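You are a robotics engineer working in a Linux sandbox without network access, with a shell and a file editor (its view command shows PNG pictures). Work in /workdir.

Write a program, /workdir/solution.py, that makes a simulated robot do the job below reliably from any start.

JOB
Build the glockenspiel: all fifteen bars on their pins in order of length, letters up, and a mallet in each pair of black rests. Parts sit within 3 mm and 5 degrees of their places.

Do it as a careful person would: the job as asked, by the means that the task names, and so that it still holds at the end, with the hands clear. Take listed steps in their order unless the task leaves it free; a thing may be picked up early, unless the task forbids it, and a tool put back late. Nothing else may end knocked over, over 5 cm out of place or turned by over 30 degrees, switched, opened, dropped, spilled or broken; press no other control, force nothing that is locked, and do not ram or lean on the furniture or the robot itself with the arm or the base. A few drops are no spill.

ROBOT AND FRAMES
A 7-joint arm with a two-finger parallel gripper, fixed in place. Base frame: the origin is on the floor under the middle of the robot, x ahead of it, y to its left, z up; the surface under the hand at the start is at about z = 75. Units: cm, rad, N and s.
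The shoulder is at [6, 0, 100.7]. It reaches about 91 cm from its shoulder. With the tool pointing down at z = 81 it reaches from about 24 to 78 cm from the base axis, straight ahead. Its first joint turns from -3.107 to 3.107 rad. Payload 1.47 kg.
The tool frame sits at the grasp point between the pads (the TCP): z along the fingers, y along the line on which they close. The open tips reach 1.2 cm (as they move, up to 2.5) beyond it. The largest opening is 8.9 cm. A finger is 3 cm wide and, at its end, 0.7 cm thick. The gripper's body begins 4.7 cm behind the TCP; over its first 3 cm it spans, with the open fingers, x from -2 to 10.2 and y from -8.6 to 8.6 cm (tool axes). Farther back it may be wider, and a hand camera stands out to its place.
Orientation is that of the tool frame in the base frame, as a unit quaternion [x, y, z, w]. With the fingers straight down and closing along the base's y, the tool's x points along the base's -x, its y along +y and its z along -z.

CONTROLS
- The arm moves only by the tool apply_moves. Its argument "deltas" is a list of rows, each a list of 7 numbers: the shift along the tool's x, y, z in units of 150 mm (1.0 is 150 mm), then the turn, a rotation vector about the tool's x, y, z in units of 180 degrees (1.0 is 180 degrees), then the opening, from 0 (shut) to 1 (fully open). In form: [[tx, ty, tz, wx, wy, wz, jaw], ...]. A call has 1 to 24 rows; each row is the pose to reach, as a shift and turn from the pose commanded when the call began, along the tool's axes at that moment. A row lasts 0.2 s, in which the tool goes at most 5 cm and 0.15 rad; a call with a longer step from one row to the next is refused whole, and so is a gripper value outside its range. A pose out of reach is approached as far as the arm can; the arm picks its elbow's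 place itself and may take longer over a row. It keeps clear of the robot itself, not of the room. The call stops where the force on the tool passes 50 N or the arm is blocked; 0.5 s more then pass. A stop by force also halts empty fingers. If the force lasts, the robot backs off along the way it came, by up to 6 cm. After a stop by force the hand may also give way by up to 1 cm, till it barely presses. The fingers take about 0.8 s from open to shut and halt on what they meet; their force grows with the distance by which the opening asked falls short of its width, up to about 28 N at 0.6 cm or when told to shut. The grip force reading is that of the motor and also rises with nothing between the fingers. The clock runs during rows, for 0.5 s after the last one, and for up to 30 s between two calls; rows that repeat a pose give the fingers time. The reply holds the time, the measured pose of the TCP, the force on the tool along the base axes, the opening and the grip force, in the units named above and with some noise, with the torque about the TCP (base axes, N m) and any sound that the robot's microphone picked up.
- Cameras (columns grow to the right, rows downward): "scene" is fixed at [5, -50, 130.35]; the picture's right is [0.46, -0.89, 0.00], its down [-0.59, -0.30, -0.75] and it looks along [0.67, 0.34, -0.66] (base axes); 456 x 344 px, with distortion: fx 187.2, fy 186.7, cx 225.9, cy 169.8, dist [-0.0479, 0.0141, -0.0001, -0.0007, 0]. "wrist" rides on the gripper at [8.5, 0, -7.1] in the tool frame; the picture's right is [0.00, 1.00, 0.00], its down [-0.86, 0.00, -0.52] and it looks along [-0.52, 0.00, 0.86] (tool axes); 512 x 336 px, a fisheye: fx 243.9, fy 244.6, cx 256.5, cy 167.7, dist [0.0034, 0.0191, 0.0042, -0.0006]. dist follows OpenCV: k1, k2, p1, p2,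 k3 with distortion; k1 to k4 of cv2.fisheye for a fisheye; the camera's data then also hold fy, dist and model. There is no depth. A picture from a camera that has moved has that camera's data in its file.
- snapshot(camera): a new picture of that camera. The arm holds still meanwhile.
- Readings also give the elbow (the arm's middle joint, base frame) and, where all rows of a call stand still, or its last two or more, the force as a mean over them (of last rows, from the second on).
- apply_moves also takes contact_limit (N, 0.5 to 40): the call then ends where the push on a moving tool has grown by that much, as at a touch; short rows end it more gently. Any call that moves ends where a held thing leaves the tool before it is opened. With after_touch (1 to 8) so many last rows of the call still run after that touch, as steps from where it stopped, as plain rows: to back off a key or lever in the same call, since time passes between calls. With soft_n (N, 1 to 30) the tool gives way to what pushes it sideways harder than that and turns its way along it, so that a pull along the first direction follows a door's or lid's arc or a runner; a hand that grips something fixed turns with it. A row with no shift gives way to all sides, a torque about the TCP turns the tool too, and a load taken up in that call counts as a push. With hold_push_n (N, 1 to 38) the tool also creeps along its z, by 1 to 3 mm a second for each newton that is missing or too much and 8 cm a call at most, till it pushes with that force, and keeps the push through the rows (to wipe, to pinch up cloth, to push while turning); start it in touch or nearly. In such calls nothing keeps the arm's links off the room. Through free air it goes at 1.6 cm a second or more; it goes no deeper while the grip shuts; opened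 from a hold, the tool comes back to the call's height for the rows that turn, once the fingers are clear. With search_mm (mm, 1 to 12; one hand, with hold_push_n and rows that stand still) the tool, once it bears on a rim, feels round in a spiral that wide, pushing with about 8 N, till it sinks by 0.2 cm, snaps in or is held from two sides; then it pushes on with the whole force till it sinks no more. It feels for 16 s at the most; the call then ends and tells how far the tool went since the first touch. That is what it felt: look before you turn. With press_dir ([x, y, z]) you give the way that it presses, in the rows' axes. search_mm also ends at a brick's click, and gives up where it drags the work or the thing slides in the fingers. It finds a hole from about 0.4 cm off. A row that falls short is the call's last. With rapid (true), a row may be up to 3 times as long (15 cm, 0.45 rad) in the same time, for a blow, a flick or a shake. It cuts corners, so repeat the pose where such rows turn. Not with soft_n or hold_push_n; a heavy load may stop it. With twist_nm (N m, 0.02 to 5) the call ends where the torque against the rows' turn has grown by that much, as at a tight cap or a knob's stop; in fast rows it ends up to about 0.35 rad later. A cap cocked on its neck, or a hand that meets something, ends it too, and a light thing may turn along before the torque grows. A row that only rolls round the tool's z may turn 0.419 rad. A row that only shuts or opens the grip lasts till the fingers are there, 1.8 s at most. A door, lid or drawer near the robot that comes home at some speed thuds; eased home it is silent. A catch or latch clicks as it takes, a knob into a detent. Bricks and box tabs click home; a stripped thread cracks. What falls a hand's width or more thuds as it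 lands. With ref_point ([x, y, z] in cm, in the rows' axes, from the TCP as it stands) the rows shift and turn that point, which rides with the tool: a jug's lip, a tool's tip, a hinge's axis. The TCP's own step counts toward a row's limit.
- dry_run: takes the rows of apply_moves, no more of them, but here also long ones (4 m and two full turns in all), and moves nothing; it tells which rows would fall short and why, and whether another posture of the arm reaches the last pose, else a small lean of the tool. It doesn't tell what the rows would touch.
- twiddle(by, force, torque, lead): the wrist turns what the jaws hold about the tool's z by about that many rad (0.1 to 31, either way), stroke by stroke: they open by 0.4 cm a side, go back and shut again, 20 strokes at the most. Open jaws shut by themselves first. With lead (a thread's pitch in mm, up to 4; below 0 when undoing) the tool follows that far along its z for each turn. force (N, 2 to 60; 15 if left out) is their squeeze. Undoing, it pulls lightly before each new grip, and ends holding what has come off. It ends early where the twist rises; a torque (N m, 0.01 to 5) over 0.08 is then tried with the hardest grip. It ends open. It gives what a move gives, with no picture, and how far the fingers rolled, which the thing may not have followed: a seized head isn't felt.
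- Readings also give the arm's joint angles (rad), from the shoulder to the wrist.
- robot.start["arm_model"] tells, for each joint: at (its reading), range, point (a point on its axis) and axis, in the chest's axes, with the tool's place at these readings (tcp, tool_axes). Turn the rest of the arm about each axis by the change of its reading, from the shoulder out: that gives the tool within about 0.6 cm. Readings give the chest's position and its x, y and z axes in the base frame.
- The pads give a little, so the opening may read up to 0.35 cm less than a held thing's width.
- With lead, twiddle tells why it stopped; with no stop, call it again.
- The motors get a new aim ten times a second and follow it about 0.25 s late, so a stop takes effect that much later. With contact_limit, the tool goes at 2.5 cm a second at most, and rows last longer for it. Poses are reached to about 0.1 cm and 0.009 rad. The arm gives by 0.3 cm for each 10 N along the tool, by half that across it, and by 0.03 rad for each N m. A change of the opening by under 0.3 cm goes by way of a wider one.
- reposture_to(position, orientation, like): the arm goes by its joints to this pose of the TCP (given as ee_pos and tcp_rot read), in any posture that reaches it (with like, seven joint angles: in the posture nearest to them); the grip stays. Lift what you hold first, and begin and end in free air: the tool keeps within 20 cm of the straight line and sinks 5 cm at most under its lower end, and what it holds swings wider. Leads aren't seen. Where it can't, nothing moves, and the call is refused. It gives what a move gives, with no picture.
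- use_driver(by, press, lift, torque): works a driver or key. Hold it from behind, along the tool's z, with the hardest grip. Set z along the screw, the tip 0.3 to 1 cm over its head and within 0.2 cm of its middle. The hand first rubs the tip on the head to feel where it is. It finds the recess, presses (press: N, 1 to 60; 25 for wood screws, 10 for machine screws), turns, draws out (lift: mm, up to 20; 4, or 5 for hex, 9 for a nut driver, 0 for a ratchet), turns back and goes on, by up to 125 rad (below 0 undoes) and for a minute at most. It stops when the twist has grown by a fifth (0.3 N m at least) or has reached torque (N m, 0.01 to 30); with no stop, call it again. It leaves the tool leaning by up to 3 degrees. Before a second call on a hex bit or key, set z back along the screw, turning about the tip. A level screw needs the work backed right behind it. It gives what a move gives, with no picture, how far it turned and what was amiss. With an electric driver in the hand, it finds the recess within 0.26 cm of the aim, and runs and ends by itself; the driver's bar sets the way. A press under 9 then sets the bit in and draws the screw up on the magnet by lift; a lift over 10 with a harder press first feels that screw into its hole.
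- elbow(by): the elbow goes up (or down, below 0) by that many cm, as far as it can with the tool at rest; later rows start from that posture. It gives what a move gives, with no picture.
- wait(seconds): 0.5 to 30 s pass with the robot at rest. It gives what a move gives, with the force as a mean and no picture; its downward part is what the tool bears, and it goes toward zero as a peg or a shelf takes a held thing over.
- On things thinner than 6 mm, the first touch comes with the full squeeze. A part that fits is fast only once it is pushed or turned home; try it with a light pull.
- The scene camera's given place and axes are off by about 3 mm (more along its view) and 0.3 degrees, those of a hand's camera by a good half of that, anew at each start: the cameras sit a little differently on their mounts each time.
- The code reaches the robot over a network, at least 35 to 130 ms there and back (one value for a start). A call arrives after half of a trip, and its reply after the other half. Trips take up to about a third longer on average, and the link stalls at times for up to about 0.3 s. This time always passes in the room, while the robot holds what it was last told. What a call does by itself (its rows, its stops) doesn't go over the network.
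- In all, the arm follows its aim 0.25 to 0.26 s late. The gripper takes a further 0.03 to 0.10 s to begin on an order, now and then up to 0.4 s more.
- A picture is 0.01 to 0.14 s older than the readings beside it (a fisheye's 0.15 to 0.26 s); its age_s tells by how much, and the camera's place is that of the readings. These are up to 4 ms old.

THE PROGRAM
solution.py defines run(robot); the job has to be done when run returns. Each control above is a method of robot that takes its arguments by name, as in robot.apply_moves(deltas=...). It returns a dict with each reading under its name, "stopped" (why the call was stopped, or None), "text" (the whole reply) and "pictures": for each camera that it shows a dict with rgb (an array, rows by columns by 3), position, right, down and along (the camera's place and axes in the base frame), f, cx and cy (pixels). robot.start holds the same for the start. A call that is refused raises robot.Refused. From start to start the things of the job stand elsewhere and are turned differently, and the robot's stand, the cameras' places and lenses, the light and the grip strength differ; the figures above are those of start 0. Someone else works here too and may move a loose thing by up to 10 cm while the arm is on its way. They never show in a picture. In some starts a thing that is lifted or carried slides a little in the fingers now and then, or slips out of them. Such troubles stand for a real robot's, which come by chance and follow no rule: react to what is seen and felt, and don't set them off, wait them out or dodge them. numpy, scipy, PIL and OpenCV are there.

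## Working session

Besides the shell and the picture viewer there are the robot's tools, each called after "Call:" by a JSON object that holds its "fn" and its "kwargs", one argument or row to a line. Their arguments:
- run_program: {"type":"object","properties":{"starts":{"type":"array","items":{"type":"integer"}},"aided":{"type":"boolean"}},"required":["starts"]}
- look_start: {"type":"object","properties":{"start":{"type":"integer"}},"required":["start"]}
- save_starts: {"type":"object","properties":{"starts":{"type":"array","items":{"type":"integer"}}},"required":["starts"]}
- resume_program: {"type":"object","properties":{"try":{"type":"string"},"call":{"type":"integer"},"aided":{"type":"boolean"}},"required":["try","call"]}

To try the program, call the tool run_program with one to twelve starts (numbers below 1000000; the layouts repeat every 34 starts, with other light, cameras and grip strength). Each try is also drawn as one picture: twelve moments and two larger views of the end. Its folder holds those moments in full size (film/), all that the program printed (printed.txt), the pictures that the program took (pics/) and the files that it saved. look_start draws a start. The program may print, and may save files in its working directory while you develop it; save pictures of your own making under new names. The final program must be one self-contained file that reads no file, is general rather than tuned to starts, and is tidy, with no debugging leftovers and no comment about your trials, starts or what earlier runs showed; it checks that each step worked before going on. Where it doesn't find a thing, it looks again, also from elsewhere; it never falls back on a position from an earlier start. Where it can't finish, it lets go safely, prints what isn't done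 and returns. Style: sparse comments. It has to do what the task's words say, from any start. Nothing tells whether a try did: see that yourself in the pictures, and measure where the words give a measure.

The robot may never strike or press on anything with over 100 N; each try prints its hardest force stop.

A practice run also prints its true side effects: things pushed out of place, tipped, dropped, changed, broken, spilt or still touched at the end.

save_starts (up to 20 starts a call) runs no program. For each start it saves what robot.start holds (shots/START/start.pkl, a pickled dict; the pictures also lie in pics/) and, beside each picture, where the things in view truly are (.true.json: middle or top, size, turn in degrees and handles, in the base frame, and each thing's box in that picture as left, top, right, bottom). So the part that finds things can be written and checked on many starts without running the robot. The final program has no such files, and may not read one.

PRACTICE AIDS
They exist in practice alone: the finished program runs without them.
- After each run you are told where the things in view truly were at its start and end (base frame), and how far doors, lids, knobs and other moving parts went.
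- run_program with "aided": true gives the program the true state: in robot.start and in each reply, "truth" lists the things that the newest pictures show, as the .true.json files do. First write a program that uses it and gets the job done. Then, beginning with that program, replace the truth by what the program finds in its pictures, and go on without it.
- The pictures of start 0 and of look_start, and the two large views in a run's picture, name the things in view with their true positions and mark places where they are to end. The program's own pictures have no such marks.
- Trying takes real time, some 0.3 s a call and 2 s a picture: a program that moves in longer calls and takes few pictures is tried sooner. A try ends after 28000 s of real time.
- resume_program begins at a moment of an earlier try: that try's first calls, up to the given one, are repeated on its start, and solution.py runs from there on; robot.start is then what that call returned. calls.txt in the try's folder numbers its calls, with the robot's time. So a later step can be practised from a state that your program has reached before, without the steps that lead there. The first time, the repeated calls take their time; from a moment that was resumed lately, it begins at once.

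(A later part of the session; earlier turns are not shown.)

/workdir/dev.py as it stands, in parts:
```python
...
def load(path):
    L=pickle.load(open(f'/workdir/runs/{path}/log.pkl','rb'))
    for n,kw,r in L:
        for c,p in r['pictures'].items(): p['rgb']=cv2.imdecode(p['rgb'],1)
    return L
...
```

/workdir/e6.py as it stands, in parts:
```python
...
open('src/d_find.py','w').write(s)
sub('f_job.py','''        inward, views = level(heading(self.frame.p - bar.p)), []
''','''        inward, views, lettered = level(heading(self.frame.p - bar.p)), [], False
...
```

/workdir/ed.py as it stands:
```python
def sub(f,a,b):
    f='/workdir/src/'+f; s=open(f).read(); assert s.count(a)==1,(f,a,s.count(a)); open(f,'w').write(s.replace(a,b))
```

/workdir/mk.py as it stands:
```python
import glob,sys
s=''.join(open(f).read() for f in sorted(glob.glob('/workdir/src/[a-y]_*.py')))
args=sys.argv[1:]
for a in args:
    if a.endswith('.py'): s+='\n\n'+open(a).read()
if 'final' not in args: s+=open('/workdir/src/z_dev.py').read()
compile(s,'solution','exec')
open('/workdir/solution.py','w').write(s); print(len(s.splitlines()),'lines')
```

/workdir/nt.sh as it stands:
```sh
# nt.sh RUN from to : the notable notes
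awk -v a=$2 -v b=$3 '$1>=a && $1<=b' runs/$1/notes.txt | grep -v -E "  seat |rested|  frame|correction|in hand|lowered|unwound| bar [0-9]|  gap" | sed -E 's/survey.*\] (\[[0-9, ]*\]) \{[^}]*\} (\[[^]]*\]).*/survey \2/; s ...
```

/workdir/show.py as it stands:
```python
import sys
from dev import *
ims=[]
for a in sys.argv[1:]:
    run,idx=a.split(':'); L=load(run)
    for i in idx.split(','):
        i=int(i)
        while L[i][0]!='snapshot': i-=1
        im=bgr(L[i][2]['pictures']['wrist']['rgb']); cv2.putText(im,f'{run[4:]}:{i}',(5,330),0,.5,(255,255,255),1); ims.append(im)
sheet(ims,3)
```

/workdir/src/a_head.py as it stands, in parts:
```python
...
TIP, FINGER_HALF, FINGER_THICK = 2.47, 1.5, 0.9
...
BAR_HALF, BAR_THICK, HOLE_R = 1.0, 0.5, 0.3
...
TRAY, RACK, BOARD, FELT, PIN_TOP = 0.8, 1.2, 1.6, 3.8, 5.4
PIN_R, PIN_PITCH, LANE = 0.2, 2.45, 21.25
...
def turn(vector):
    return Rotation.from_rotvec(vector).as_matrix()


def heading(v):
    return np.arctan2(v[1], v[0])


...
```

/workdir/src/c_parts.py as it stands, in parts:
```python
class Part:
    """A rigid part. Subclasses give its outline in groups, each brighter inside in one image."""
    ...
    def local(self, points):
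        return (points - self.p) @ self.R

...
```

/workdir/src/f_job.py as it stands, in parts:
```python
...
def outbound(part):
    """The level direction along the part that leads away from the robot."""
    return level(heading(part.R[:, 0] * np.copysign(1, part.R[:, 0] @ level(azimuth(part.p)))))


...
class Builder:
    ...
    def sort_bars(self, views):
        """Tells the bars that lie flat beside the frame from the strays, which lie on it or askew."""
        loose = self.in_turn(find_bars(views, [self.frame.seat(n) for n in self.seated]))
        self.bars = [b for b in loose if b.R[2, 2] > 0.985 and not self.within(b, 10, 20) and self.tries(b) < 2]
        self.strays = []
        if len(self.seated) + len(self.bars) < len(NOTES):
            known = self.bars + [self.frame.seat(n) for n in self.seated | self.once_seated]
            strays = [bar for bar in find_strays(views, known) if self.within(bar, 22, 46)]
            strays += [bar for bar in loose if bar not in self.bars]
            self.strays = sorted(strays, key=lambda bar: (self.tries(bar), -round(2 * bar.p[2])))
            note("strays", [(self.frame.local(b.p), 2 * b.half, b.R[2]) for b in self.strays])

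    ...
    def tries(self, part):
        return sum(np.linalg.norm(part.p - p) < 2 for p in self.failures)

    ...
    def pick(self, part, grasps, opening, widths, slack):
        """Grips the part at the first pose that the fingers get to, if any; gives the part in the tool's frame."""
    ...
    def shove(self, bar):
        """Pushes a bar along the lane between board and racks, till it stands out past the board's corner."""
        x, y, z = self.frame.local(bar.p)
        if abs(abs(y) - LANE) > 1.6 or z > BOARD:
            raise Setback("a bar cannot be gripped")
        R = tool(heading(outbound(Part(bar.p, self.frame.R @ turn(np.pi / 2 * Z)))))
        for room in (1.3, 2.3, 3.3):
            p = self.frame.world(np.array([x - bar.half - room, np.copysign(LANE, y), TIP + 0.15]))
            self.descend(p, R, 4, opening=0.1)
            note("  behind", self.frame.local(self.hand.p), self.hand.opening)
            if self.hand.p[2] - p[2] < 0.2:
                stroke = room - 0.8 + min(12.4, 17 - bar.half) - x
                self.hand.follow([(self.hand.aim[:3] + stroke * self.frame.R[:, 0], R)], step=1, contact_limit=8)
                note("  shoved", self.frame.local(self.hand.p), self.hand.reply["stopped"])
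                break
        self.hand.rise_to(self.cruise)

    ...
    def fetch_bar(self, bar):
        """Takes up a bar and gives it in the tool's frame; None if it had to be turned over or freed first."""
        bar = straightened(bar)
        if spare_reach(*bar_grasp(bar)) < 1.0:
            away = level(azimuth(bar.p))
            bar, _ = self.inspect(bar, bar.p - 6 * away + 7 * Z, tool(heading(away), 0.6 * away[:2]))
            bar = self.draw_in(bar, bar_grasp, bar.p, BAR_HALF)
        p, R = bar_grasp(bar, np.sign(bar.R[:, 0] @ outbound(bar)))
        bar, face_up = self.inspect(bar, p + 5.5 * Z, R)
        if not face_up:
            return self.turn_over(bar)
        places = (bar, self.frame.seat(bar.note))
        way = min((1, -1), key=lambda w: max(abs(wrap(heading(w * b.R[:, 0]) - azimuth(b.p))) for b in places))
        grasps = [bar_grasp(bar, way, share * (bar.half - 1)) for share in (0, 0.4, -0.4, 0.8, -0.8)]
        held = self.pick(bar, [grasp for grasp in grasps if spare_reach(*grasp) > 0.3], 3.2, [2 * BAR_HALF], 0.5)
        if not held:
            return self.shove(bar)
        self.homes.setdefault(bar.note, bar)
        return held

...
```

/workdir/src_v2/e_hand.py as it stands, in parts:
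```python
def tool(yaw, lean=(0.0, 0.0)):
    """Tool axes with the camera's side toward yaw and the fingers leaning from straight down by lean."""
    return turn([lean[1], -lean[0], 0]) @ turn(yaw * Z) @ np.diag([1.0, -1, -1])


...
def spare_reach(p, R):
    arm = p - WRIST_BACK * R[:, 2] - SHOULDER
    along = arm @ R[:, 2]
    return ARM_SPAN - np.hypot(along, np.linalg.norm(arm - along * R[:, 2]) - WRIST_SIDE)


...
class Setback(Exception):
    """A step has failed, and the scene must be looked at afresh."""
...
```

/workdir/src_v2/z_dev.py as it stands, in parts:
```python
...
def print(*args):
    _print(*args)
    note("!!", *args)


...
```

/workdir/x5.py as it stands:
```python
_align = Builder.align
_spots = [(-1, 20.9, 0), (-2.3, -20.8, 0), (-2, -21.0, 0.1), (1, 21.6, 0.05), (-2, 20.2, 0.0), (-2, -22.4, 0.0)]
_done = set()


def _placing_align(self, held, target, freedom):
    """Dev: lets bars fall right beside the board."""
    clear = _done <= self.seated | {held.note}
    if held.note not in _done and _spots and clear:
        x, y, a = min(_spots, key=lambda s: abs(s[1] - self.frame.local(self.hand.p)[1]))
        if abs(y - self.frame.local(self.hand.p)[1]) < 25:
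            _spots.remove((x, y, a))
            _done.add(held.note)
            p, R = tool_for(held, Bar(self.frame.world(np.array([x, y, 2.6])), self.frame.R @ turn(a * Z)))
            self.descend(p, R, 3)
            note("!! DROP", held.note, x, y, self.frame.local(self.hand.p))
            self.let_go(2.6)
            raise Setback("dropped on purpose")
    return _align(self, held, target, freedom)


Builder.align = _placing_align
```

Call:
{"fn": "run_program", "kwargs": {
  "starts": [0,4]
}}

```text
start 0: the program ran to its end; ended at 1081 s after 704 calls; force stops 0; side effects: none; picture: runs/020_start0/film.png
truly, at the start (base frame, cm): glockenspiel frame middle [45.8, 18.0, 78.5], turned -90.0 degrees; chime bar middle [44.1, -7.0, 77.2], turned -93.0 degrees; chime bar middle [44.1, 53.2, 77.2], turned -88.0 degrees; chime bar middle [44.1, -22.3, 77.2], turned -90.0 degrees; chime bar middle [44.1, 43.0, 77.2], turned -92.0 degrees; chime bar middle [44.1, -12.1, 77.2], turned -87.0 degrees; chime bar middle [44.1, 58.3, 77.2], turned -89.0 degrees; chime bar middle [44.1, -17.2, 77.2], turned -91.0 degrees; chime bar middle [44.1, 48.1, 77.2], turned -93.0 degrees; chime bar middle [58.6, -17.2, 77.2], turned -88.0 degrees; chime bar middle [58.6, 58.3, 77.2], turned -90.0 degrees; chime bar middle [58.6, -12.1, 77.2], turned -92.0 degrees; chime bar middle [58.6, 43.0, 77.2], turned -87.0 degrees; chime bar middle [58.6, -22.3, 77.2], turned -89.0 degrees; chime bar middle [58.6, 53.2, 77.2], turned -91.0 degrees; chime bar middle [58.6, -7.0, 77.2], turned -93.0 degrees
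truly, at the end (base frame, cm): glockenspiel frame middle [45.8, 18.0, 78.5], turned -90.0 degrees; chime bar middle [46.2, 35.1, 79.8], turned -90.0 degrees; chime bar middle [45.2, 40.0, 76.8], turned 178.0 degrees; chime bar middle [46.3, 30.3, 79.8], turned -90.0 degrees; chime bar middle [46.3, 27.8, 79.8], turned -90.0 degrees; chime bar middle [46.3, 25.3, 79.8], turned -90.0 degrees; chime bar middle [46.3, 22.9, 79.8], turned -90.0 degrees; chime bar middle [46.3, 20.4, 79.8], turned -90.0 degrees; chime bar middle [46.4, 18.0, 79.8], turned -90.0 degrees; chime bar middle [46.3, 15.5, 79.8], turned -90.0 degrees; chime bar middle [46.4, 13.1, 79.8], turned -90.0 degrees; chime bar middle [46.4, 10.6, 79.8], turned -90.0 degrees; chime bar middle [46.4, 8.2, 79.8], turned -90.0 degrees; chime bar middle [46.4, 5.7, 79.8], turned -90.0 degrees; chime bar middle [46.3, 3.4, 79.8], turned -90.0 degrees; chime bar middle [46.4, 0.9, 79.8], turned -90.0 degrees
Setback: dropped on purpose
Setback: dropped on purpose
Setback: a mallet cannot be gripped
Setback: stopped in row 7: the held thing left the tool; the commanded pose is now the measured one
Setback: a mallet is not where it was
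Setback: stopped in row 7: the held thing left the tool; the commanded pose is now the measured one
Setback: dropped on purpose
Not in place: the 15.1 cm bar D

start 4: the program ran to its end; ended at 1453 s after 817 calls; force stops 0; side effects: none; picture: runs/020_start4/film.png
truly, at the start (base frame, cm): glockenspiel frame middle [35.8, 18.0, 78.5], turned -90.0 degrees; chime bar middle [34.1, -7.0, 77.2], turned -93.0 degrees; chime bar middle [34.1, 53.2, 77.2], turned -88.0 degrees; chime bar middle [34.1, -22.3, 77.2], turned -90.0 degrees; chime bar middle [34.1, 43.0, 77.2], turned -92.0 degrees; chime bar middle [34.1, -12.1, 77.2], turned -87.0 degrees; chime bar middle [34.1, 58.3, 77.2], turned -89.0 degrees; chime bar middle [34.1, -17.2, 77.2], turned -91.0 degrees; chime bar middle [34.1, 48.1, 77.2], turned -93.0 degrees; chime bar middle [48.6, -17.2, 77.2], turned -88.0 degrees; chime bar middle [48.6, 58.3, 77.2], turned -90.0 degrees; chime bar middle [48.6, -12.1, 77.2], turned -92.0 degrees; chime bar middle [48.6, 43.0, 77.2], turned -87.0 degrees; chime bar middle [48.6, -22.3, 77.2], turned -89.0 degrees; chime bar middle [48.6, 53.2, 77.2], turned -91.0 degrees; chime bar middle [48.6, -7.0, 77.2], turned -93.0 degrees
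truly, at the end (base frame, cm): glockenspiel frame middle [35.8, 18.0, 78.5], turned -90.0 degrees; chime bar middle [36.3, 35.1, 79.8], turned -89.0 degrees; chime bar middle [36.2, 32.7, 79.8], turned -91.0 degrees; chime bar middle [36.3, 30.2, 79.8], turned -90.0 degrees; chime bar middle [38.4, 39.6, 76.0], turned -86.0 degrees; chime bar middle [36.3, 25.3, 79.8], turned -90.0 degrees; chime bar middle [36.3, 22.8, 79.8], turned -90.0 degrees; chime bar middle [36.3, 20.4, 79.8], turned -90.0 degrees; chime bar middle [36.3, 17.9, 79.8], turned -90.0 degrees; chime bar middle [36.3, 15.5, 79.8], turned -90.0 degrees; chime bar middle [36.4, 13.1, 79.8], turned -90.0 degrees; chime bar middle [36.3, 10.6, 79.8], turned -90.0 degrees; chime bar middle [36.4, 8.2, 79.8], turned -90.0 degrees; chime bar middle [36.4, 5.7, 79.8], turned -90.0 degrees; chime bar middle [36.3, 3.3, 79.8], turned -90.0 degrees; chime bar middle [36.3, 0.9, 79.8], turned -90.0 degrees
Setback: dropped on purpose
Not in place: the 13.8 cm bar F
```

```bash
cd /workdir; ./nt.sh 020_start0 0 1000 150 | grep -E "DROP|behind|shoved|strays|!!|touched|laid" | head -60; echo; ./nt.sh 020_start4 0 1000 150 | grep -E "DROP|behind|shoved|strays|!!|touched|laid" | head -30
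```

```text
 37 !! DROP 3.00 1 21.60 [ 0.97 21.59 4.33]
 39 !! Setback: dropped on purpose
 59 touched [ 0.08 -0.07 1.71] [0.3, -0.3, 0.3]
 61 touched [ 0.04 -0.02 3.15] [0.1, -0.4, 0.4]
 63 touched [0.04 0.05 1.7 ] [-0.4, -0.2, 0.4]
 65 touched [0.04 0.08 1.57] [0.8, -0.2, 1.0]
 67 touched [0.07 0.05 3.14] [0.2, -0.6, 0.4]
 69 behind [-7.31 21.24 2.59] 0.21
 70 shoved [-1.95 21.13 2.92] stopped in row 7: the force on the tool changed by as much as was asked; the commanded pose now lies on the row's line, 
 252 touched [ 0.18 -0.06 2.7 ] [3.4, -0.1, -0.7]
 254 touched [-0.01 0.09 1.74] [0.0, 0.0, -0.4]
 256 touched [-0.08 0.09 2.87] [-1.7, -0.2, -1.3]
 258 touched [-0.02 -0.04 1.73] [-0.2, -0.3, 0.0]
 260 touched [-0.15 0.03 1.72] [0.7, 0.8, 0.3]
 262 behind [-2.73 21.27 2.59] 0.14
 263 shoved [ 2.29 21.3 2.86] None
 287 touched [-0.04 0.02 1.65] [-0.1, 0.4, 0.8]
 308 !! DROP 0.00 -2 20.20 [-8.88 20.2 4.45]
 310 !! Setback: dropped on purpose
 332 touched [ 0.04 -0.04 0.27] [-0.5, -0.1, -0.8]
 351 touched [0.07 0. 2.58] [0.2, -0.5, 2.2]
 353 touched [-0.04 0.04 2.59] [-0.4, 0.8, 1.7]
 355 touched [0.04 0.02 2.93] [0.1, -0.4, 2.3]
 369 touched [-0.05 0.06 2.58] [0.2, -0.2, 1.5]
 371 touched [0.05 0.01 2.54] [-0.5, -0.2, 2.1]
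 373 touched [0.09 0.05 2.96] [0.2, -0.4, 1.1]
 387 touched [0.06 0.04 2.59] [-0.5, -0.2, 2.6]
 389 touched [0.07 0.03 2.91] [0.0, 0.3, 2.5]
 391 touched [-0.11 -0.04 1.4 ] [-0.2, -0.7, 1.3]
 405 touched [-0.02 0.05 1.36] [0.1, -0.4, 0.4]
 407 touched [-0. -0.03 1.39] [0.2, -0.4, 1.0]
 409 touched [-0.06 0.06 1.32] [0.3, -0.4, 0.8]
 414 !! Setback: a mallet cannot be gripped
 432 strays [(([-0.52, 18.91, 3.29]), 15.990628187942423, ([-0.3 , 0.05, 0.95])), (([ 1.37, 19.81, 2.59]), 11.600000000000001, ([-0.3 , 0. , 0.95]))]
 439 laid [-0.01 0.01 0.16] 2.05
 464 !! Setback: stopped in row 7: the held thing left the tool; the commanded pose is now the measured one
 499 touched [0.04 0.03 2.56] [-0.3, -0.6, 2.5]
 501 touched [-0.03 -0.02 2.58] [1.4, -1.0, 2.5]
 503 touched [-0. 0.06 2.93] [0.1, 0.1, 2.3]
 517 touched [-0.02 -0.03 1.37] [-0.1, -0.4, 1.4]
 519 touched [-0.04 0. 1.37] [-0.1, -0.3, 0.7]
 521 touched [-0.04 0.05 1.33] [0.3, 0.1, 0.0]
 533 !! Setback: a mallet is not where it was
 549 strays [(([ 0.03, 14.7 , 5.03]), 15.060932491221822, ([-0.14, 0. , 0.99])), (([-0.28, 19.87, 2.93]), 14.600000000000001, ([-0.29, 0. , 0.96])), (
 556 laid [ 0.03 -0.05 0.01] 2.03
 575 strays [(([-0.92, 19.39, 3.17]), 16.0, ([-0.27, 0. , 0.96])), (([-0.83, 19.43, 3.25]), 16.019069698204454, ([-0.3 , 0.08, 0.95]))]
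 582 laid [-0.03 -0.01 0.17] 2.01
 607 !! Setback: stopped in row 7: the held thing left the tool; the commanded pose is now the measured one
 643 !! DROP 1.00 -1 20.90 [-0.99 20.94 4.32]
 645 !! Setback: dropped on purpose
 661 strays [(([-1.05, 22. , 2.01]), 15.200000000000001, ([ 0., -0., 1.]))]
 690 strays [(([-1.09, 22.1 , 1.83]), 15.4, ([0., 0., 1.]))]
 704 strays [(([-1.03, 22.05, 2. ]), 15.200000000000001, ([ 0., -0., 1.]))]
 704 !! Not in place: the 15.1 cm bar D

 37 !! DROP 3.00 1 21.60 [ 0.97 21.66 4.33]
 39 !! Setback: dropped on purpose
 61 touched [ 0.01 -0.12 1.68] [0.8, -1.1, 0.4]
 63 touched [ 0.07 -0.17 3.17] [0.4, 0.1, 0.9]
 65 touched [-0.08 0.21 1.71] [-0.4, -0.4, 0.5]
 67 touched [ 0.12 -0.02 0.91] [0.2, -1.1, -0.4]
 69 touched [0.18 0.06 2.73] [0.2, -0.3, 1.2]
 71 behind [-7.24 21.22 3.63] 0.18
 73 behind [-8.25 21.24 2.6 ] 0.18
 74 shoved [-6.14 21.19 2.94] stopped in row 3: the force on the tool changed by as much as was asked; the commanded pose now lies on the row's line, 
 250 touched [0.11 0.05 1.66] [-0.2, 0.3, 0.1]
 252 touched [-0.02 0.06 1.39] [-0.3, -0.1, 0.7]
 254 touched [0. 0.03 1.67] [-0.3, 0.1, 1.2]
 256 touched [ 0.06 -0.02 0.9 ] [-0.7, -0.3, 0.7]
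 258 touched [-0.11 0.1 2.97] [0.6, 1.2, 1.2]
 260 behind [-7.06 21.22 2.45] 0.21
 261 shoved [-6.1 21.25 2.47] stopped in row 2: the force on the tool changed by as much as was asked; the commanded pose now lies on the row's line, 
 279 strays [(([ 2.15, 21.71, 0.69]), 14.0, ([0., 0., 1.])), (([ 2.14, 21.65, 0.57]), 13.810926390124195, ([-0. , -0.01, 1. ]))]
 284 touched [0.29 0.02 1.48] [0.7, 0.9, -0.1]
 286 touched [0.1 0.14 1.47] [-0.5, 0.5, 0.4]
 288 touched [0.09 0.03 1.39] [-0.2, 0.3, -0.6]
 290 touched [-0.16 -0.05 1.56] [-0.7, 0.2, 0.0]
 292 touched [ 0.16 -0.04 1.38] [-0.4, 1.0, 0.7]
 294 behind [-6.08 21.2 2.6 ] 0.32
 295 shoved [-5.62 21.22 2.59] stopped in row 2: the force on the tool changed by as much as was asked; the commanded pose now lies on the row's line,
 313 strays [(([ 2.26, 21.62, 0.56]), 14.0, ([-0.02, 0. , 1. ])), (([ 2.24, 21.6 , 0.64]), 13.796268747664488, ([-0. , 0.02, 1. ]))]
 316 touched [ 0.04 -0.2 1.67] [0.0, 0.0, 0.7]
 318 touched [ 0.08 -0.01 1.64] [0.3, -1.1, 1.0]
 320 touched [0.01 0.11 1.52] [0.6, 0.4, 0.4]
 322 touched [-0.1 -0.16 1.62] [0.1, 0.9, 1.0]
```

```bash
cd /workdir; ./nt.sh 020_start0 305 440 170 | grep -v -E "touched|read|prongs" | head -40; python show.py 020_start0:57,73,250,326,349,432,661 020_start4:250,279
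```

```text
 306 gripped 0.79 [-0.07 0.06 -0.05]
 308 !! DROP 0.00 -2 20.20 [-8.88 20.2 4.45]
 310 !! Setback: dropped on purpose
 326 survey []
 330 mallet [63.14 7.89 77.42] [-0. -1. 0.02] [ 0.04 0.11 -0.02] [1. 0.97] 538.60
 330 choices [((7.0, 0.3), 0.03), ((6.0, 0.3), 0.04), ((8.2, 0.3), 0.04)]
 334 gripped 0.78 [-0.34 -0.03 0.32]
 349 mallet [44.27 38.4 76.72] [1. 0.03 0.05] [ 0.08 -0.04 -0.05] [0.95 0.88] 565.70
 349 choices [((6.0, 0.0), 0.02), ((6.0, -0.3), 0.04), ((5.0, -0.3), 0.05)]
 359 nudged -1 [ 0.03 -1.3 2.34] stopped in row 5: the force on the tool changed by as much as was asked; the commanded pose now lies on the row's line, as far along as t
 367 mallet [44.26 38.42 76.71] [1. 0.03 0.05] [-0.01 1.32 -0.01] [0.93 0.72] 592.20
 367 choices [((6.0, 0.0), 0.04), ((6.0, -0.3), 0.04), ((5.0, -0.3), 0.05)]
 377 nudged -1 [ 0.07 -2.48 2.9 ] None
 385 mallet [44.26 38.41 76.71] [1. 0.03 0.05] [ 0. 2.47 -0. ] [0.88 0.73] 617.80
 385 choices [((6.0, -0.3), 0.04), ((5.0, -0.3), 0.06), ((6.0, 0.0), 0.07)]
 395 nudged -1 [ 0.04 -2.48 2.94] None
 403 mallet [44.28 38.4 76.74] [1. 0.03 0.05] [0.06 2.47 0.03] [0.75 0.68] 644.20
 403 choices [((6.0, -0.3), 0.04), ((6.0, 0.0), 0.05), ((5.0, -0.3), 0.05)]
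 413 nudged -1 [ 0.09 -2.55 2.82] None
 414 !! Setback: a mallet cannot be gripped
 432 strays [(([-0.52, 18.91, 3.29]), 15.990628187942423, ([-0.3 , 0.05, 0.95])), (([ 1.37, 19.81, 2.59]), 11.600000000000001, ([-0.3 , 0. , 0.95]))]
 432 survey []
 436 gripped 2.05 [-0.04 -0. -0.05]
 439 laid [-0.01 0.01 0.16] 2.05
```

View /workdir/v/o.png

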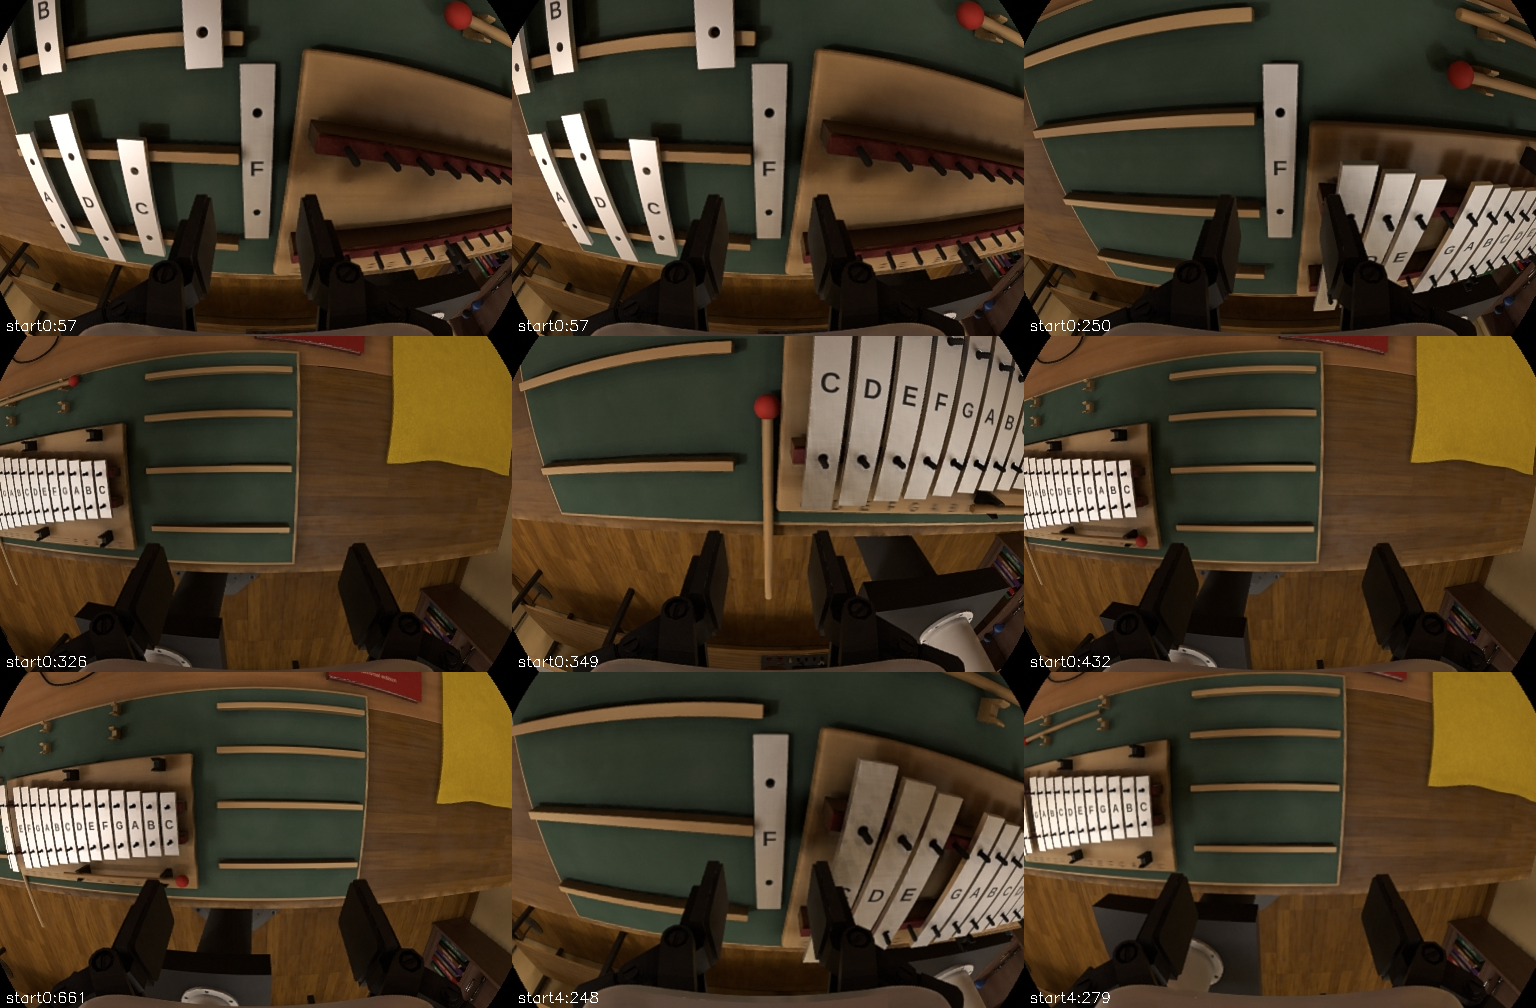

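```bash
cd /workdir; python - <<'E'
import pickle,numpy as np
from scipy.spatial.transform import Rotation as Ro
np.set_printoptions(precision=2,suppress=True,linewidth=200)
for run,ids in (('020_start0',(68,69,70,262,263)),('020_start4',(73,74,260,261))):
    log=pickle.load(open(f'runs/{run}/log.pkl','rb'))
    for i in ids:
        r=log[i][2]; print(run,i,r['ee_pos'],r['force'],r['torque'],r['opening'],Ro.from_quat(r['tcp_rot']).as_matrix()[:,2],len(log[i][1]['deltas']),np.array(log[i][1]['deltas'][-1]), r['joint angles'])
E
```

```text
020_start0 68 [39.03, 39.17, 85.53] [-0.6, -0.3, -0.2] [0.02, -0.02, 0.0] 0.21 [ 0. -0. -1.] 14 [-0.23 -0.01 -0.29  0.    0.   -0.48  0.03] [0.25, 0.346, 0.665, 2.023, -0.286, 0.862, -0.494]
020_start0 69 [39.05, 39.23, 78.42] [0.0, 0.0, -1.2] [-0.01, -0.01, -0.04] 0.21 [ 0. -0. -1.] 11 [0.   0.   0.47 0.   0.   0.   0.03] [0.316, 0.49, 0.579, 2.053, -0.414, 0.71, -0.415]
020_start0 70 [44.41, 39.11, 78.75] [0.2, -1.8, 4.5] [-0.03, -0.02, -0.01] 0.21 [ 0.01 -0.   -1.  ] 10 [0.   0.64 0.   0.   0.   0.   0.03] [0.3, 0.574, 0.545, 1.904, -0.422, 0.775, -0.49]
020_start0 262 [43.64, 39.25, 78.42] [-0.2, -0.5, 0.0] [0.0, 0.01, 0.03] 0.14 [ 0. -0. -1.] 11 [0.   0.   0.47 0.   0.   0.   0.03] [0.527, 0.517, 0.3, 1.93, -0.225, 0.726, -0.611]
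020_start0 263 [48.66, 39.27, 78.69] [-3.1, -1.1, 5.2] [0.01, 0.07, 0.0] 0.2 [ 0.  0. -1.] 6 [0.   0.34 0.   0.   0.   0.   0.03] [0.497, 0.613, 0.284, 1.759, -0.227, 0.801, -0.681]
020_start4 73 [28.11, 39.32, 78.41] [-0.7, 0.6, -1.0] [-0.01, 0.03, 0.02] 0.18 [ 0. -0. -1.] 11 [0.   0.   0.47 0.   0.   0.   0.03] [0.295, 0.354, 0.752, 2.299, -0.424, 0.621, -0.201]
020_start4 74 [30.22, 39.27, 78.75] [1.0, -0.4, 4.7] [0.0, -0.02, -0.03] 0.18 [ 0. -0. -1.] 11 [ 0.    0.71  0.    0.    0.   -0.    0.03] [0.278, 0.372, 0.737, 2.258, -0.426, 0.644, -0.237]
020_start4 260 [29.17, 39.28, 78.26] [0.2, -0.4, 0.5] [-0.01, 0.0, 0.0] 0.21 [ 0.  0. -1.] 11 [0.   0.   0.47 0.   0.   0.   0.03] [0.408, 0.335, 0.62, 2.288, -0.349, 0.604, -0.281]
020_start4 261 [30.13, 39.31, 78.28] [0.2, 0.3, 1.1] [0.01, 0.01, 0.03] 0.21 [ 0. -0. -1.] 10 [0.   0.62 0.   0.   0.   0.   0.03] [0.401, 0.351, 0.611, 2.265, -0.351, 0.616, -0.302]
```

```bash
cd /workdir; python - <<'E'
from ed import sub
f='f_job.py'
sub(f,"R = tool(heading(outbound(Part(bar.p, self.frame.R @ turn(np.pi / 2 * Z)))))","R = tool(heading(outbound(Part(bar.p, self.frame.R @ turn(np.pi / 2 * Z)))) - np.copysign(0.1, y))")
sub(f,"np.copysign(LANE, y), TIP + 0.15]))","np.copysign(LANE, y), TIP]))")
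sub(f,"""        held = self.pick(bar, [grasp for grasp in grasps if spare_reach(*grasp) > 0.3], 3.2, [2 * BAR_HALF], 0.5)
""","""        opening = 3.2 if self.frame.local(bar.p)[2] > RACK and self.tries(bar) < 2 else 2.5
        held = self.pick(bar, [grasp for grasp in grasps if spare_reach(*grasp) > 0.3], opening, [2 * BAR_HALF], 0.5)
""")
sub(f,"self.tries(b) < 2]","self.tries(b) % 3 < 2]")
E
sed -i 's/if held.note not in _done and _spots and clear:/if isinstance(held, Bar) and held.note not in _done and _spots and clear:/' x5.py
cat >> x5.py <<'E'
_turn = Builder.in_turn
Builder.in_turn = lambda self, parts: sorted(_turn(self, parts), key=lambda b: (round(float(b.note)) not in _done - self.seated))
_fetch = Builder.fetch_bar


def _fetch_and_look(self, bar):
    held = _fetch(self, bar)
    if held is None:
        raise Setback("look again")
    return held


Builder.fetch_bar = _fetch_and_look
_seat = Builder.seat_bar


def _seat_or_end(self, held):
    _seat(self, held)
    if not _spots and _done <= self.seated:
        raise SystemExit


Builder.seat_bar = _seat_or_end
_run0 = run


def run(robot):
    with contextlib.suppress(SystemExit):
        _run0(robot)
E
python mk.py x5.py
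```

```text
1405 lines
```

Call:
{"fn": "run_program", "kwargs": {
  "starts": [0,4]
}}

```text
start 0: the program ran to its end; ended at 1650 s after 1024 calls; force stops 0; side effects: none; picture: runs/021_start0/film.png
truly, at the start (base frame, cm): glockenspiel frame middle [45.8, 18.0, 78.5], turned -90.0 degrees; chime bar middle [44.1, -7.0, 77.2], turned -93.0 degrees; chime bar middle [44.1, 53.2, 77.2], turned -88.0 degrees; chime bar middle [44.1, -22.3, 77.2], turned -90.0 degrees; chime bar middle [44.1, 43.0, 77.2], turned -92.0 degrees; chime bar middle [44.1, -12.1, 77.2], turned -87.0 degrees; chime bar middle [44.1, 58.3, 77.2], turned -89.0 degrees; chime bar middle [44.1, -17.2, 77.2], turned -91.0 degrees; chime bar middle [44.1, 48.1, 77.2], turned -93.0 degrees; chime bar middle [58.6, -17.2, 77.2], turned -88.0 degrees; chime bar middle [58.6, 58.3, 77.2], turned -90.0 degrees; chime bar middle [58.6, -12.1, 77.2], turned -92.0 degrees; chime bar middle [58.6, 43.0, 77.2], turned -87.0 degrees; chime bar middle [58.6, -22.3, 77.2], turned -89.0 degrees; chime bar middle [58.6, 53.2, 77.2], turned -91.0 degrees; chime bar middle [58.6, -7.0, 77.2], turned -93.0 degrees
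truly, at the end (base frame, cm): glockenspiel frame middle [46.9, 14.7, 78.9], turned -90.0 degrees; chime bar middle [47.3, 31.9, 79.9], turned -89.0 degrees; chime bar middle [47.2, 29.4, 79.9], turned -90.0 degrees; chime bar middle [47.3, 27.0, 80.0], turned -90.0 degrees; chime bar middle [47.2, 24.5, 80.1], turned -90.0 degrees; chime bar middle [47.3, 22.2, 80.1], turned -90.0 degrees; chime bar middle [47.3, 19.7, 80.2], turned -90.0 degrees; chime bar middle [47.3, 17.3, 80.2], turned -90.0 degrees; chime bar middle [47.4, 14.8, 80.3], turned -90.0 degrees; chime bar middle [48.3, 15.6, 80.8], turned -173.0 degrees; chime bar middle [55.9, 47.9, 77.2], turned -96.0 degrees; chime bar middle [57.1, 49.8, 77.5], turned -96.0 degrees; chime bar middle [48.5, 12.0, 81.6], turned 50.0 degrees; chime bar middle [47.4, 2.6, 80.6], turned -90.0 degrees; chime bar middle [47.4, 0.0, 80.6], turned -90.0 degrees; chime bar middle [47.5, -2.4, 80.7], turned -90.0 degrees
Setback: dropped on purpose
Setback: dropped on purpose
Setback: look again
Setback: dropped on purpose
Setback: look again
Setback: dropped on purpose
Setback: look again
Setback: look again
Setback: look again
Setback: look again
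Setback: stopped in row 12: the held thing left the tool; the commanded pose is now the measured one
Setback: a bar is not down on its pins
Setback: a bar cannot be gripped
Setback: the grip missed
Setback: the grip missed
Setback: a bar cannot be gripped
Setback: the grip missed
Setback: a bar cannot be gripped
Setback: a bar is not where it was
Setback: a bar cannot be gripped
Not in place: the 12.3 cm bar A, the 11.6 cm bar B, the 11.3 cm bar C, the 10.7 cm bar D, the 10.1 cm bar E, the 9.8 cm bar F, the 9.2 cm bar G, the 8.7 cm bar A, the 8.2 cm bar B, the 8.0 cm bar C, a mallet, a mallet

start 4: the program ran to its end; ended at 1828 s after 1093 calls; force stops 0; side effects: none; picture: runs/021_start4/film.png
truly, at the start (base frame, cm): glockenspiel frame middle [35.8, 18.0, 78.5], turned -90.0 degrees; chime bar middle [34.1, -7.0, 77.2], turned -93.0 degrees; chime bar middle [34.1, 53.2, 77.2], turned -88.0 degrees; chime bar middle [34.1, -22.3, 77.2], turned -90.0 degrees; chime bar middle [34.1, 43.0, 77.2], turned -92.0 degrees; chime bar middle [34.1, -12.1, 77.2], turned -87.0 degrees; chime bar middle [34.1, 58.3, 77.2], turned -89.0 degrees; chime bar middle [34.1, -17.2, 77.2], turned -91.0 degrees; chime bar middle [34.1, 48.1, 77.2], turned -93.0 degrees; chime bar middle [48.6, -17.2, 77.2], turned -88.0 degrees; chime bar middle [48.6, 58.3, 77.2], turned -90.0 degrees; chime bar middle [48.6, -12.1, 77.2], turned -92.0 degrees; chime bar middle [48.6, 43.0, 77.2], turned -87.0 degrees; chime bar middle [48.6, -22.3, 77.2], turned -89.0 degrees; chime bar middle [48.6, 53.2, 77.2], turned -91.0 degrees; chime bar middle [48.6, -7.0, 77.2], turned -93.0 degrees
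truly, at the end (base frame, cm): glockenspiel frame middle [35.8, 18.0, 78.5], turned -90.0 degrees; chime bar middle [36.4, 35.1, 79.8], turned -90.0 degrees; chime bar middle [36.5, 32.8, 79.8], turned -90.0 degrees; chime bar middle [36.3, 30.2, 79.8], turned -90.0 degrees; chime bar middle [36.3, 27.8, 79.8], turned -90.0 degrees; chime bar middle [36.4, 25.4, 79.8], turned -90.0 degrees; chime bar middle [36.4, 23.0, 79.8], turned -90.0 degrees; chime bar middle [36.4, 20.5, 79.8], turned -90.0 degrees; chime bar middle [36.4, 18.0, 79.8], turned -90.0 degrees; chime bar middle [36.4, 15.6, 79.8], turned -91.0 degrees; chime bar middle [36.4, 13.1, 79.8], turned -90.0 degrees; chime bar middle [36.3, 10.7, 79.8], turned -91.0 degrees; chime bar middle [36.3, 8.2, 79.8], turned -90.0 degrees; chime bar middle [36.3, 5.7, 79.8], turned -91.0 degrees; chime bar middle [36.3, 3.4, 79.8], turned -90.0 degrees; chime bar middle [36.2, 0.9, 79.8], turned -90.0 degrees
Setback: dropped on purpose
Setback: a bar is not where it was
Setback: a bar is not where it was
Setback: dropped on purpose
Setback: look again
Setback: look again
Setback: look again
Setback: look again
Setback: dropped on purpose
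Setback: look again
Setback: dropped on purpose
Setback: look again
Setback: dropped on purpose
Setback: look again
Setback: look again
Setback: dropped on purpose
Setback: look again
Setback: look again
Setback: look again
Setback: look again
Setback: look again
```

```bash
cd /workdir; for s in 0 4; do ./nt.sh 021_start$s 0 2000 110 | grep -E "DROP|behind|shoved|strays|!!|laid|gripped" | grep -v "look again\|on purpose" | awk '/DROP/{c=0} /gripped/{c++; if(c>1) next} {print}' | head -48; echo; done
```

```text
 35 gripped 2.01 [-0.02 0.04 0.03]
 37 !! DROP 0.00 -2 -22.40 [ -2.02 -22.44 4.34]
 55 strays [(([ -2.08, -21.73, 1.79]), 16.0, ([ 0., -0., 1.]))]
 60 gripped 0.51 [ 0.03 -0.02 0.41]
 63 laid [0. 0.04 1.21] 0.51
 102 !! DROP 3.00 1 21.60 [ 1.08 21.57 4.33]
 134 behind [-7.24 21.24 2.5 ] 0.29
 135 shoved [ 2.45 21.23 2.5 ] None
 164 gripped 2.00 [-0. -0.02 0.31]
 180 !! DROP 14.00 -2 -21.00 [ -2.08 -21.04 5.51]
 214 behind [ -7.36 -21.25 2.43] 0.27
 215 shoved [ -6.7 -21.24 2.43] stopped in row 2: the force on the tool changed by as much as was asked; the c
 234 strays [(([ -1.17, -21.04, 0.53]), 8.200000000000001, ([-0.03, 0. , 1. ])), (([ -1.15, -20.99, 0.52]), 7.
 247 behind [ -6.54 -21.26 2.52] 0.26
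 248 shoved [ 3.08 -21.24 2.47] stopped in row 12: the force on the tool changed by as much as was asked; the 
 278 gripped 2.01 [0.01 0.02 0.39]
 294 !! DROP 11.00 -1 20.90 [-0.97 20.88 4.3 ]
 326 behind [-6.79 21.26 3.57] 0.31
 328 behind [-7.76 21.35 3.6 ] 0.31
 330 behind [-8.77 21.3 2.51] 0.31
 331 shoved [-6.36 21.21 2.45] stopped in row 4: the force on the tool changed by as much as was asked; the co
 350 strays [(([-0.04, 20.76, 0.62]), 9.176669745133093, ([-0. , -0.01, 1. ])), (([-0.05, 20.67, 0.3 ]), 9.4, 
 365 behind [-5.9 21.28 3.63] 0.16
 367 behind [-6.94 21.23 2.49] 0.11
 368 shoved [ 0.07 21.27 2.41] stopped in row 8: the force on the tool changed by as much as was asked; the co
 400 behind [ 0.05 21.25 2.48] 0.32
 401 shoved [ 1.08 21.27 2.44] stopped in row 2: the force on the tool changed by as much as was asked; the co
 434 behind [ 1.43 21.25 2.54] 0.24
 435 shoved [ 1.68 21.29 2.56] stopped in row 2: the force on the tool changed by as much as was asked; the co
 454 strays [(([-2.21, 18.09, 5.3 ]), 11.600000000000001, ([0.12, 0. , 0.99])), (([ 0.1 , 17.74, 5.22]), 15.93
 458 gripped 2.09 [-0.02 -0.01 0.01]
 461 laid [0.01 0.01 0.36] 2.09
 480 strays [(([ 7.42, 20.82, 0.62]), 9.4, ([0., 0., 1.])), (([ 7.36, 20.72, 0.53]), 9.22643031312534, ([0.01,
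 493 behind [ 1.44 21.23 2.46] 0.20
 494 shoved [ 1.8 21.31 2.44] stopped in row 2: the force on the tool changed by as much as was asked; the com
 541 behind [ 1.5 21.23 2.42] 0.22
 542 shoved [ 6.99 21.17 2.42] None
 567 !! Setback: stopped in row 12: the held thing left the tool; the commanded pose is now the measured one
 585 strays [(([ 2.15, -5.23, 5.51]), 9.4, ([0., 0., 1.]))]
 745 !! Setback: a bar is not down on its pins
 763 strays [(([-0.11, -4.84, 5.03]), 10.200000000000001, ([-0.08, 0. , 1. ])), (([-0.08, -4.83, 4.99]), 10.03
 771 laid [-2.66 -2.69 0.15] 2.05
 790 strays [(([ 1.84, -5.46, 4.85]), 8.0, ([ 0.52, -0. , 0.86]))]
 821 strays [(([ 1.72, -5.42, 4.6 ]), 8.0, ([ 0.51, -0. , 0.86]))]
 830 !! Setback: the grip missed
 854 strays [(([ 0.37, -13.06, 7.22]), 8.0, ([0., 0., 1.])), (([ -0.01, -17.13, 5.2 ]), 7.957983870600798, ([ 
 858 !! Setback: the grip missed
 874 strays [(([-0.86, -7.52, 5.36]), 8.200000000000001, ([-0.03, 0. , 1. ])), (([ 0.01, -17.15, 5.21]), 7.955

 35 gripped 1.98 [-0.02 0.01 -0.02]
 37 !! DROP 0.00 -2 -22.40 [ -2.07 -22.35 4.3 ]
 57 !! Setback: a bar is not where it was
 75 !! Setback: a bar is not where it was
 91 strays [(([ -2.08, -22.23, 0.95]), 16.0, ([ 0., -0., 1.])), (([ -1.96, -22. , 1.33]), 15.8795189515776, ([
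 96 gripped 0.49 [-0.03 0.01 0.45]
 99 laid [ 0.02 -0.03 0.4 ] 0.49
 141 !! DROP 3.00 1 21.60 [ 0.9 21.6 4.35]
 175 behind [-7.22 21.27 2.99] 0.16
 177 behind [-8.35 21.34 2.43] 0.16
 178 shoved [-6.76 21.23 2.39] stopped in row 3: the force on the tool changed by as much as was asked; the co
 213 behind [-6.96 21.32 3.58] 0.26
 215 behind [-7.99 21.3 2.46] 0.26
 216 shoved [-6.59 21.22 2.45] stopped in row 3: the force on the tool changed by as much as was asked; the co
 235 strays [(([ 1.32, 21.55, 0.62]), 14.200000000000001, ([0., 0., 1.])), (([ 1.31, 21.6 , 0.63]), 13.8030270
 248 behind [-7.16 21.21 2.57] 0.17
 249 shoved [-5.48 21.14 2.52] stopped in row 4: the force on the tool changed by as much as was asked; the co
 283 behind [-6.37 21.27 3.6 ] 0.26
 285 behind [-7.33 21.32 3.55] 0.26
 287 behind [-8.4 21.21 2.42] 0.26
 288 shoved [-6.77 21.26 2.46] stopped in row 3: the force on the tool changed by as much as was asked; the co
 323 behind [-6.35 21.28 3.57] 0.18
 325 behind [-7.28 21.34 3.58] 0.16
 327 behind [-8.32 21.22 2.51] 0.20
 328 shoved [-3.84 21.35 2.86] stopped in row 6: the force on the tool changed by as much as was asked; the co
 347 strays [(([ 3.48, 21.53, 0.48]), 14.0, ([0., 0., 1.])), (([ 3.5 , 21.44, 0.57]), 13.821334954649947, ([-0
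 362 behind [-4.86 21.26 2.57] 0.28
 363 shoved [ 2.13 21.2 2.43] None
 389 gripped 2.01 [-0.03 -0.03 0.27]
 405 !! DROP 14.00 -2 -21.00 [ -2.05 -20.96 5.48]
 439 behind [ -7.23 -21.22 2.55] 0.15
 440 shoved [ 3.57 -21.25 2.69] stopped in row 12: the force on the tool changed by as much as was asked; the 
 473 gripped 2.01 [-0.03 0.04 0.36]
 489 !! DROP 11.00 -1 20.90 [-0.99 20.83 4.34]
 521 behind [-6.99 21.19 2.51] 0.22
 522 shoved [ 6.97 21.21 2.43] None
 549 gripped 1.97 [ 0.03 -0.06 0.18]
 568 !! DROP 4.00 -2.30 -20.80 [ -2.2 -20.92 5.46]
 602 behind [-10.06 -21.26 2.48] 0.12
 603 shoved [ -6.07 -21.16 2.41] stopped in row 5: the force on the tool changed by as much as was asked; the 
 638 behind [ -6.12 -21.31 3.47] 0.22
 640 behind [ -7.17 -21.16 2.39] 0.22
 641 shoved [ -1.59 -21.13 2.41] stopped in row 7: the force on the tool changed by as much as was asked; the 
 672 gripped 2.02 [ 0.04 -0.06 0.32]
 688 !! DROP 7.00 -2 20.20 [-2. 20. 5.96]
 729 behind [-8.85 21.16 2.55] 0.25
 730 shoved [-6.77 21.24 2.53] stopped in row 4: the force on the tool changed by as much as was asked; the co
 770 behind [-7.03 21.33 3.58] 0.19
```

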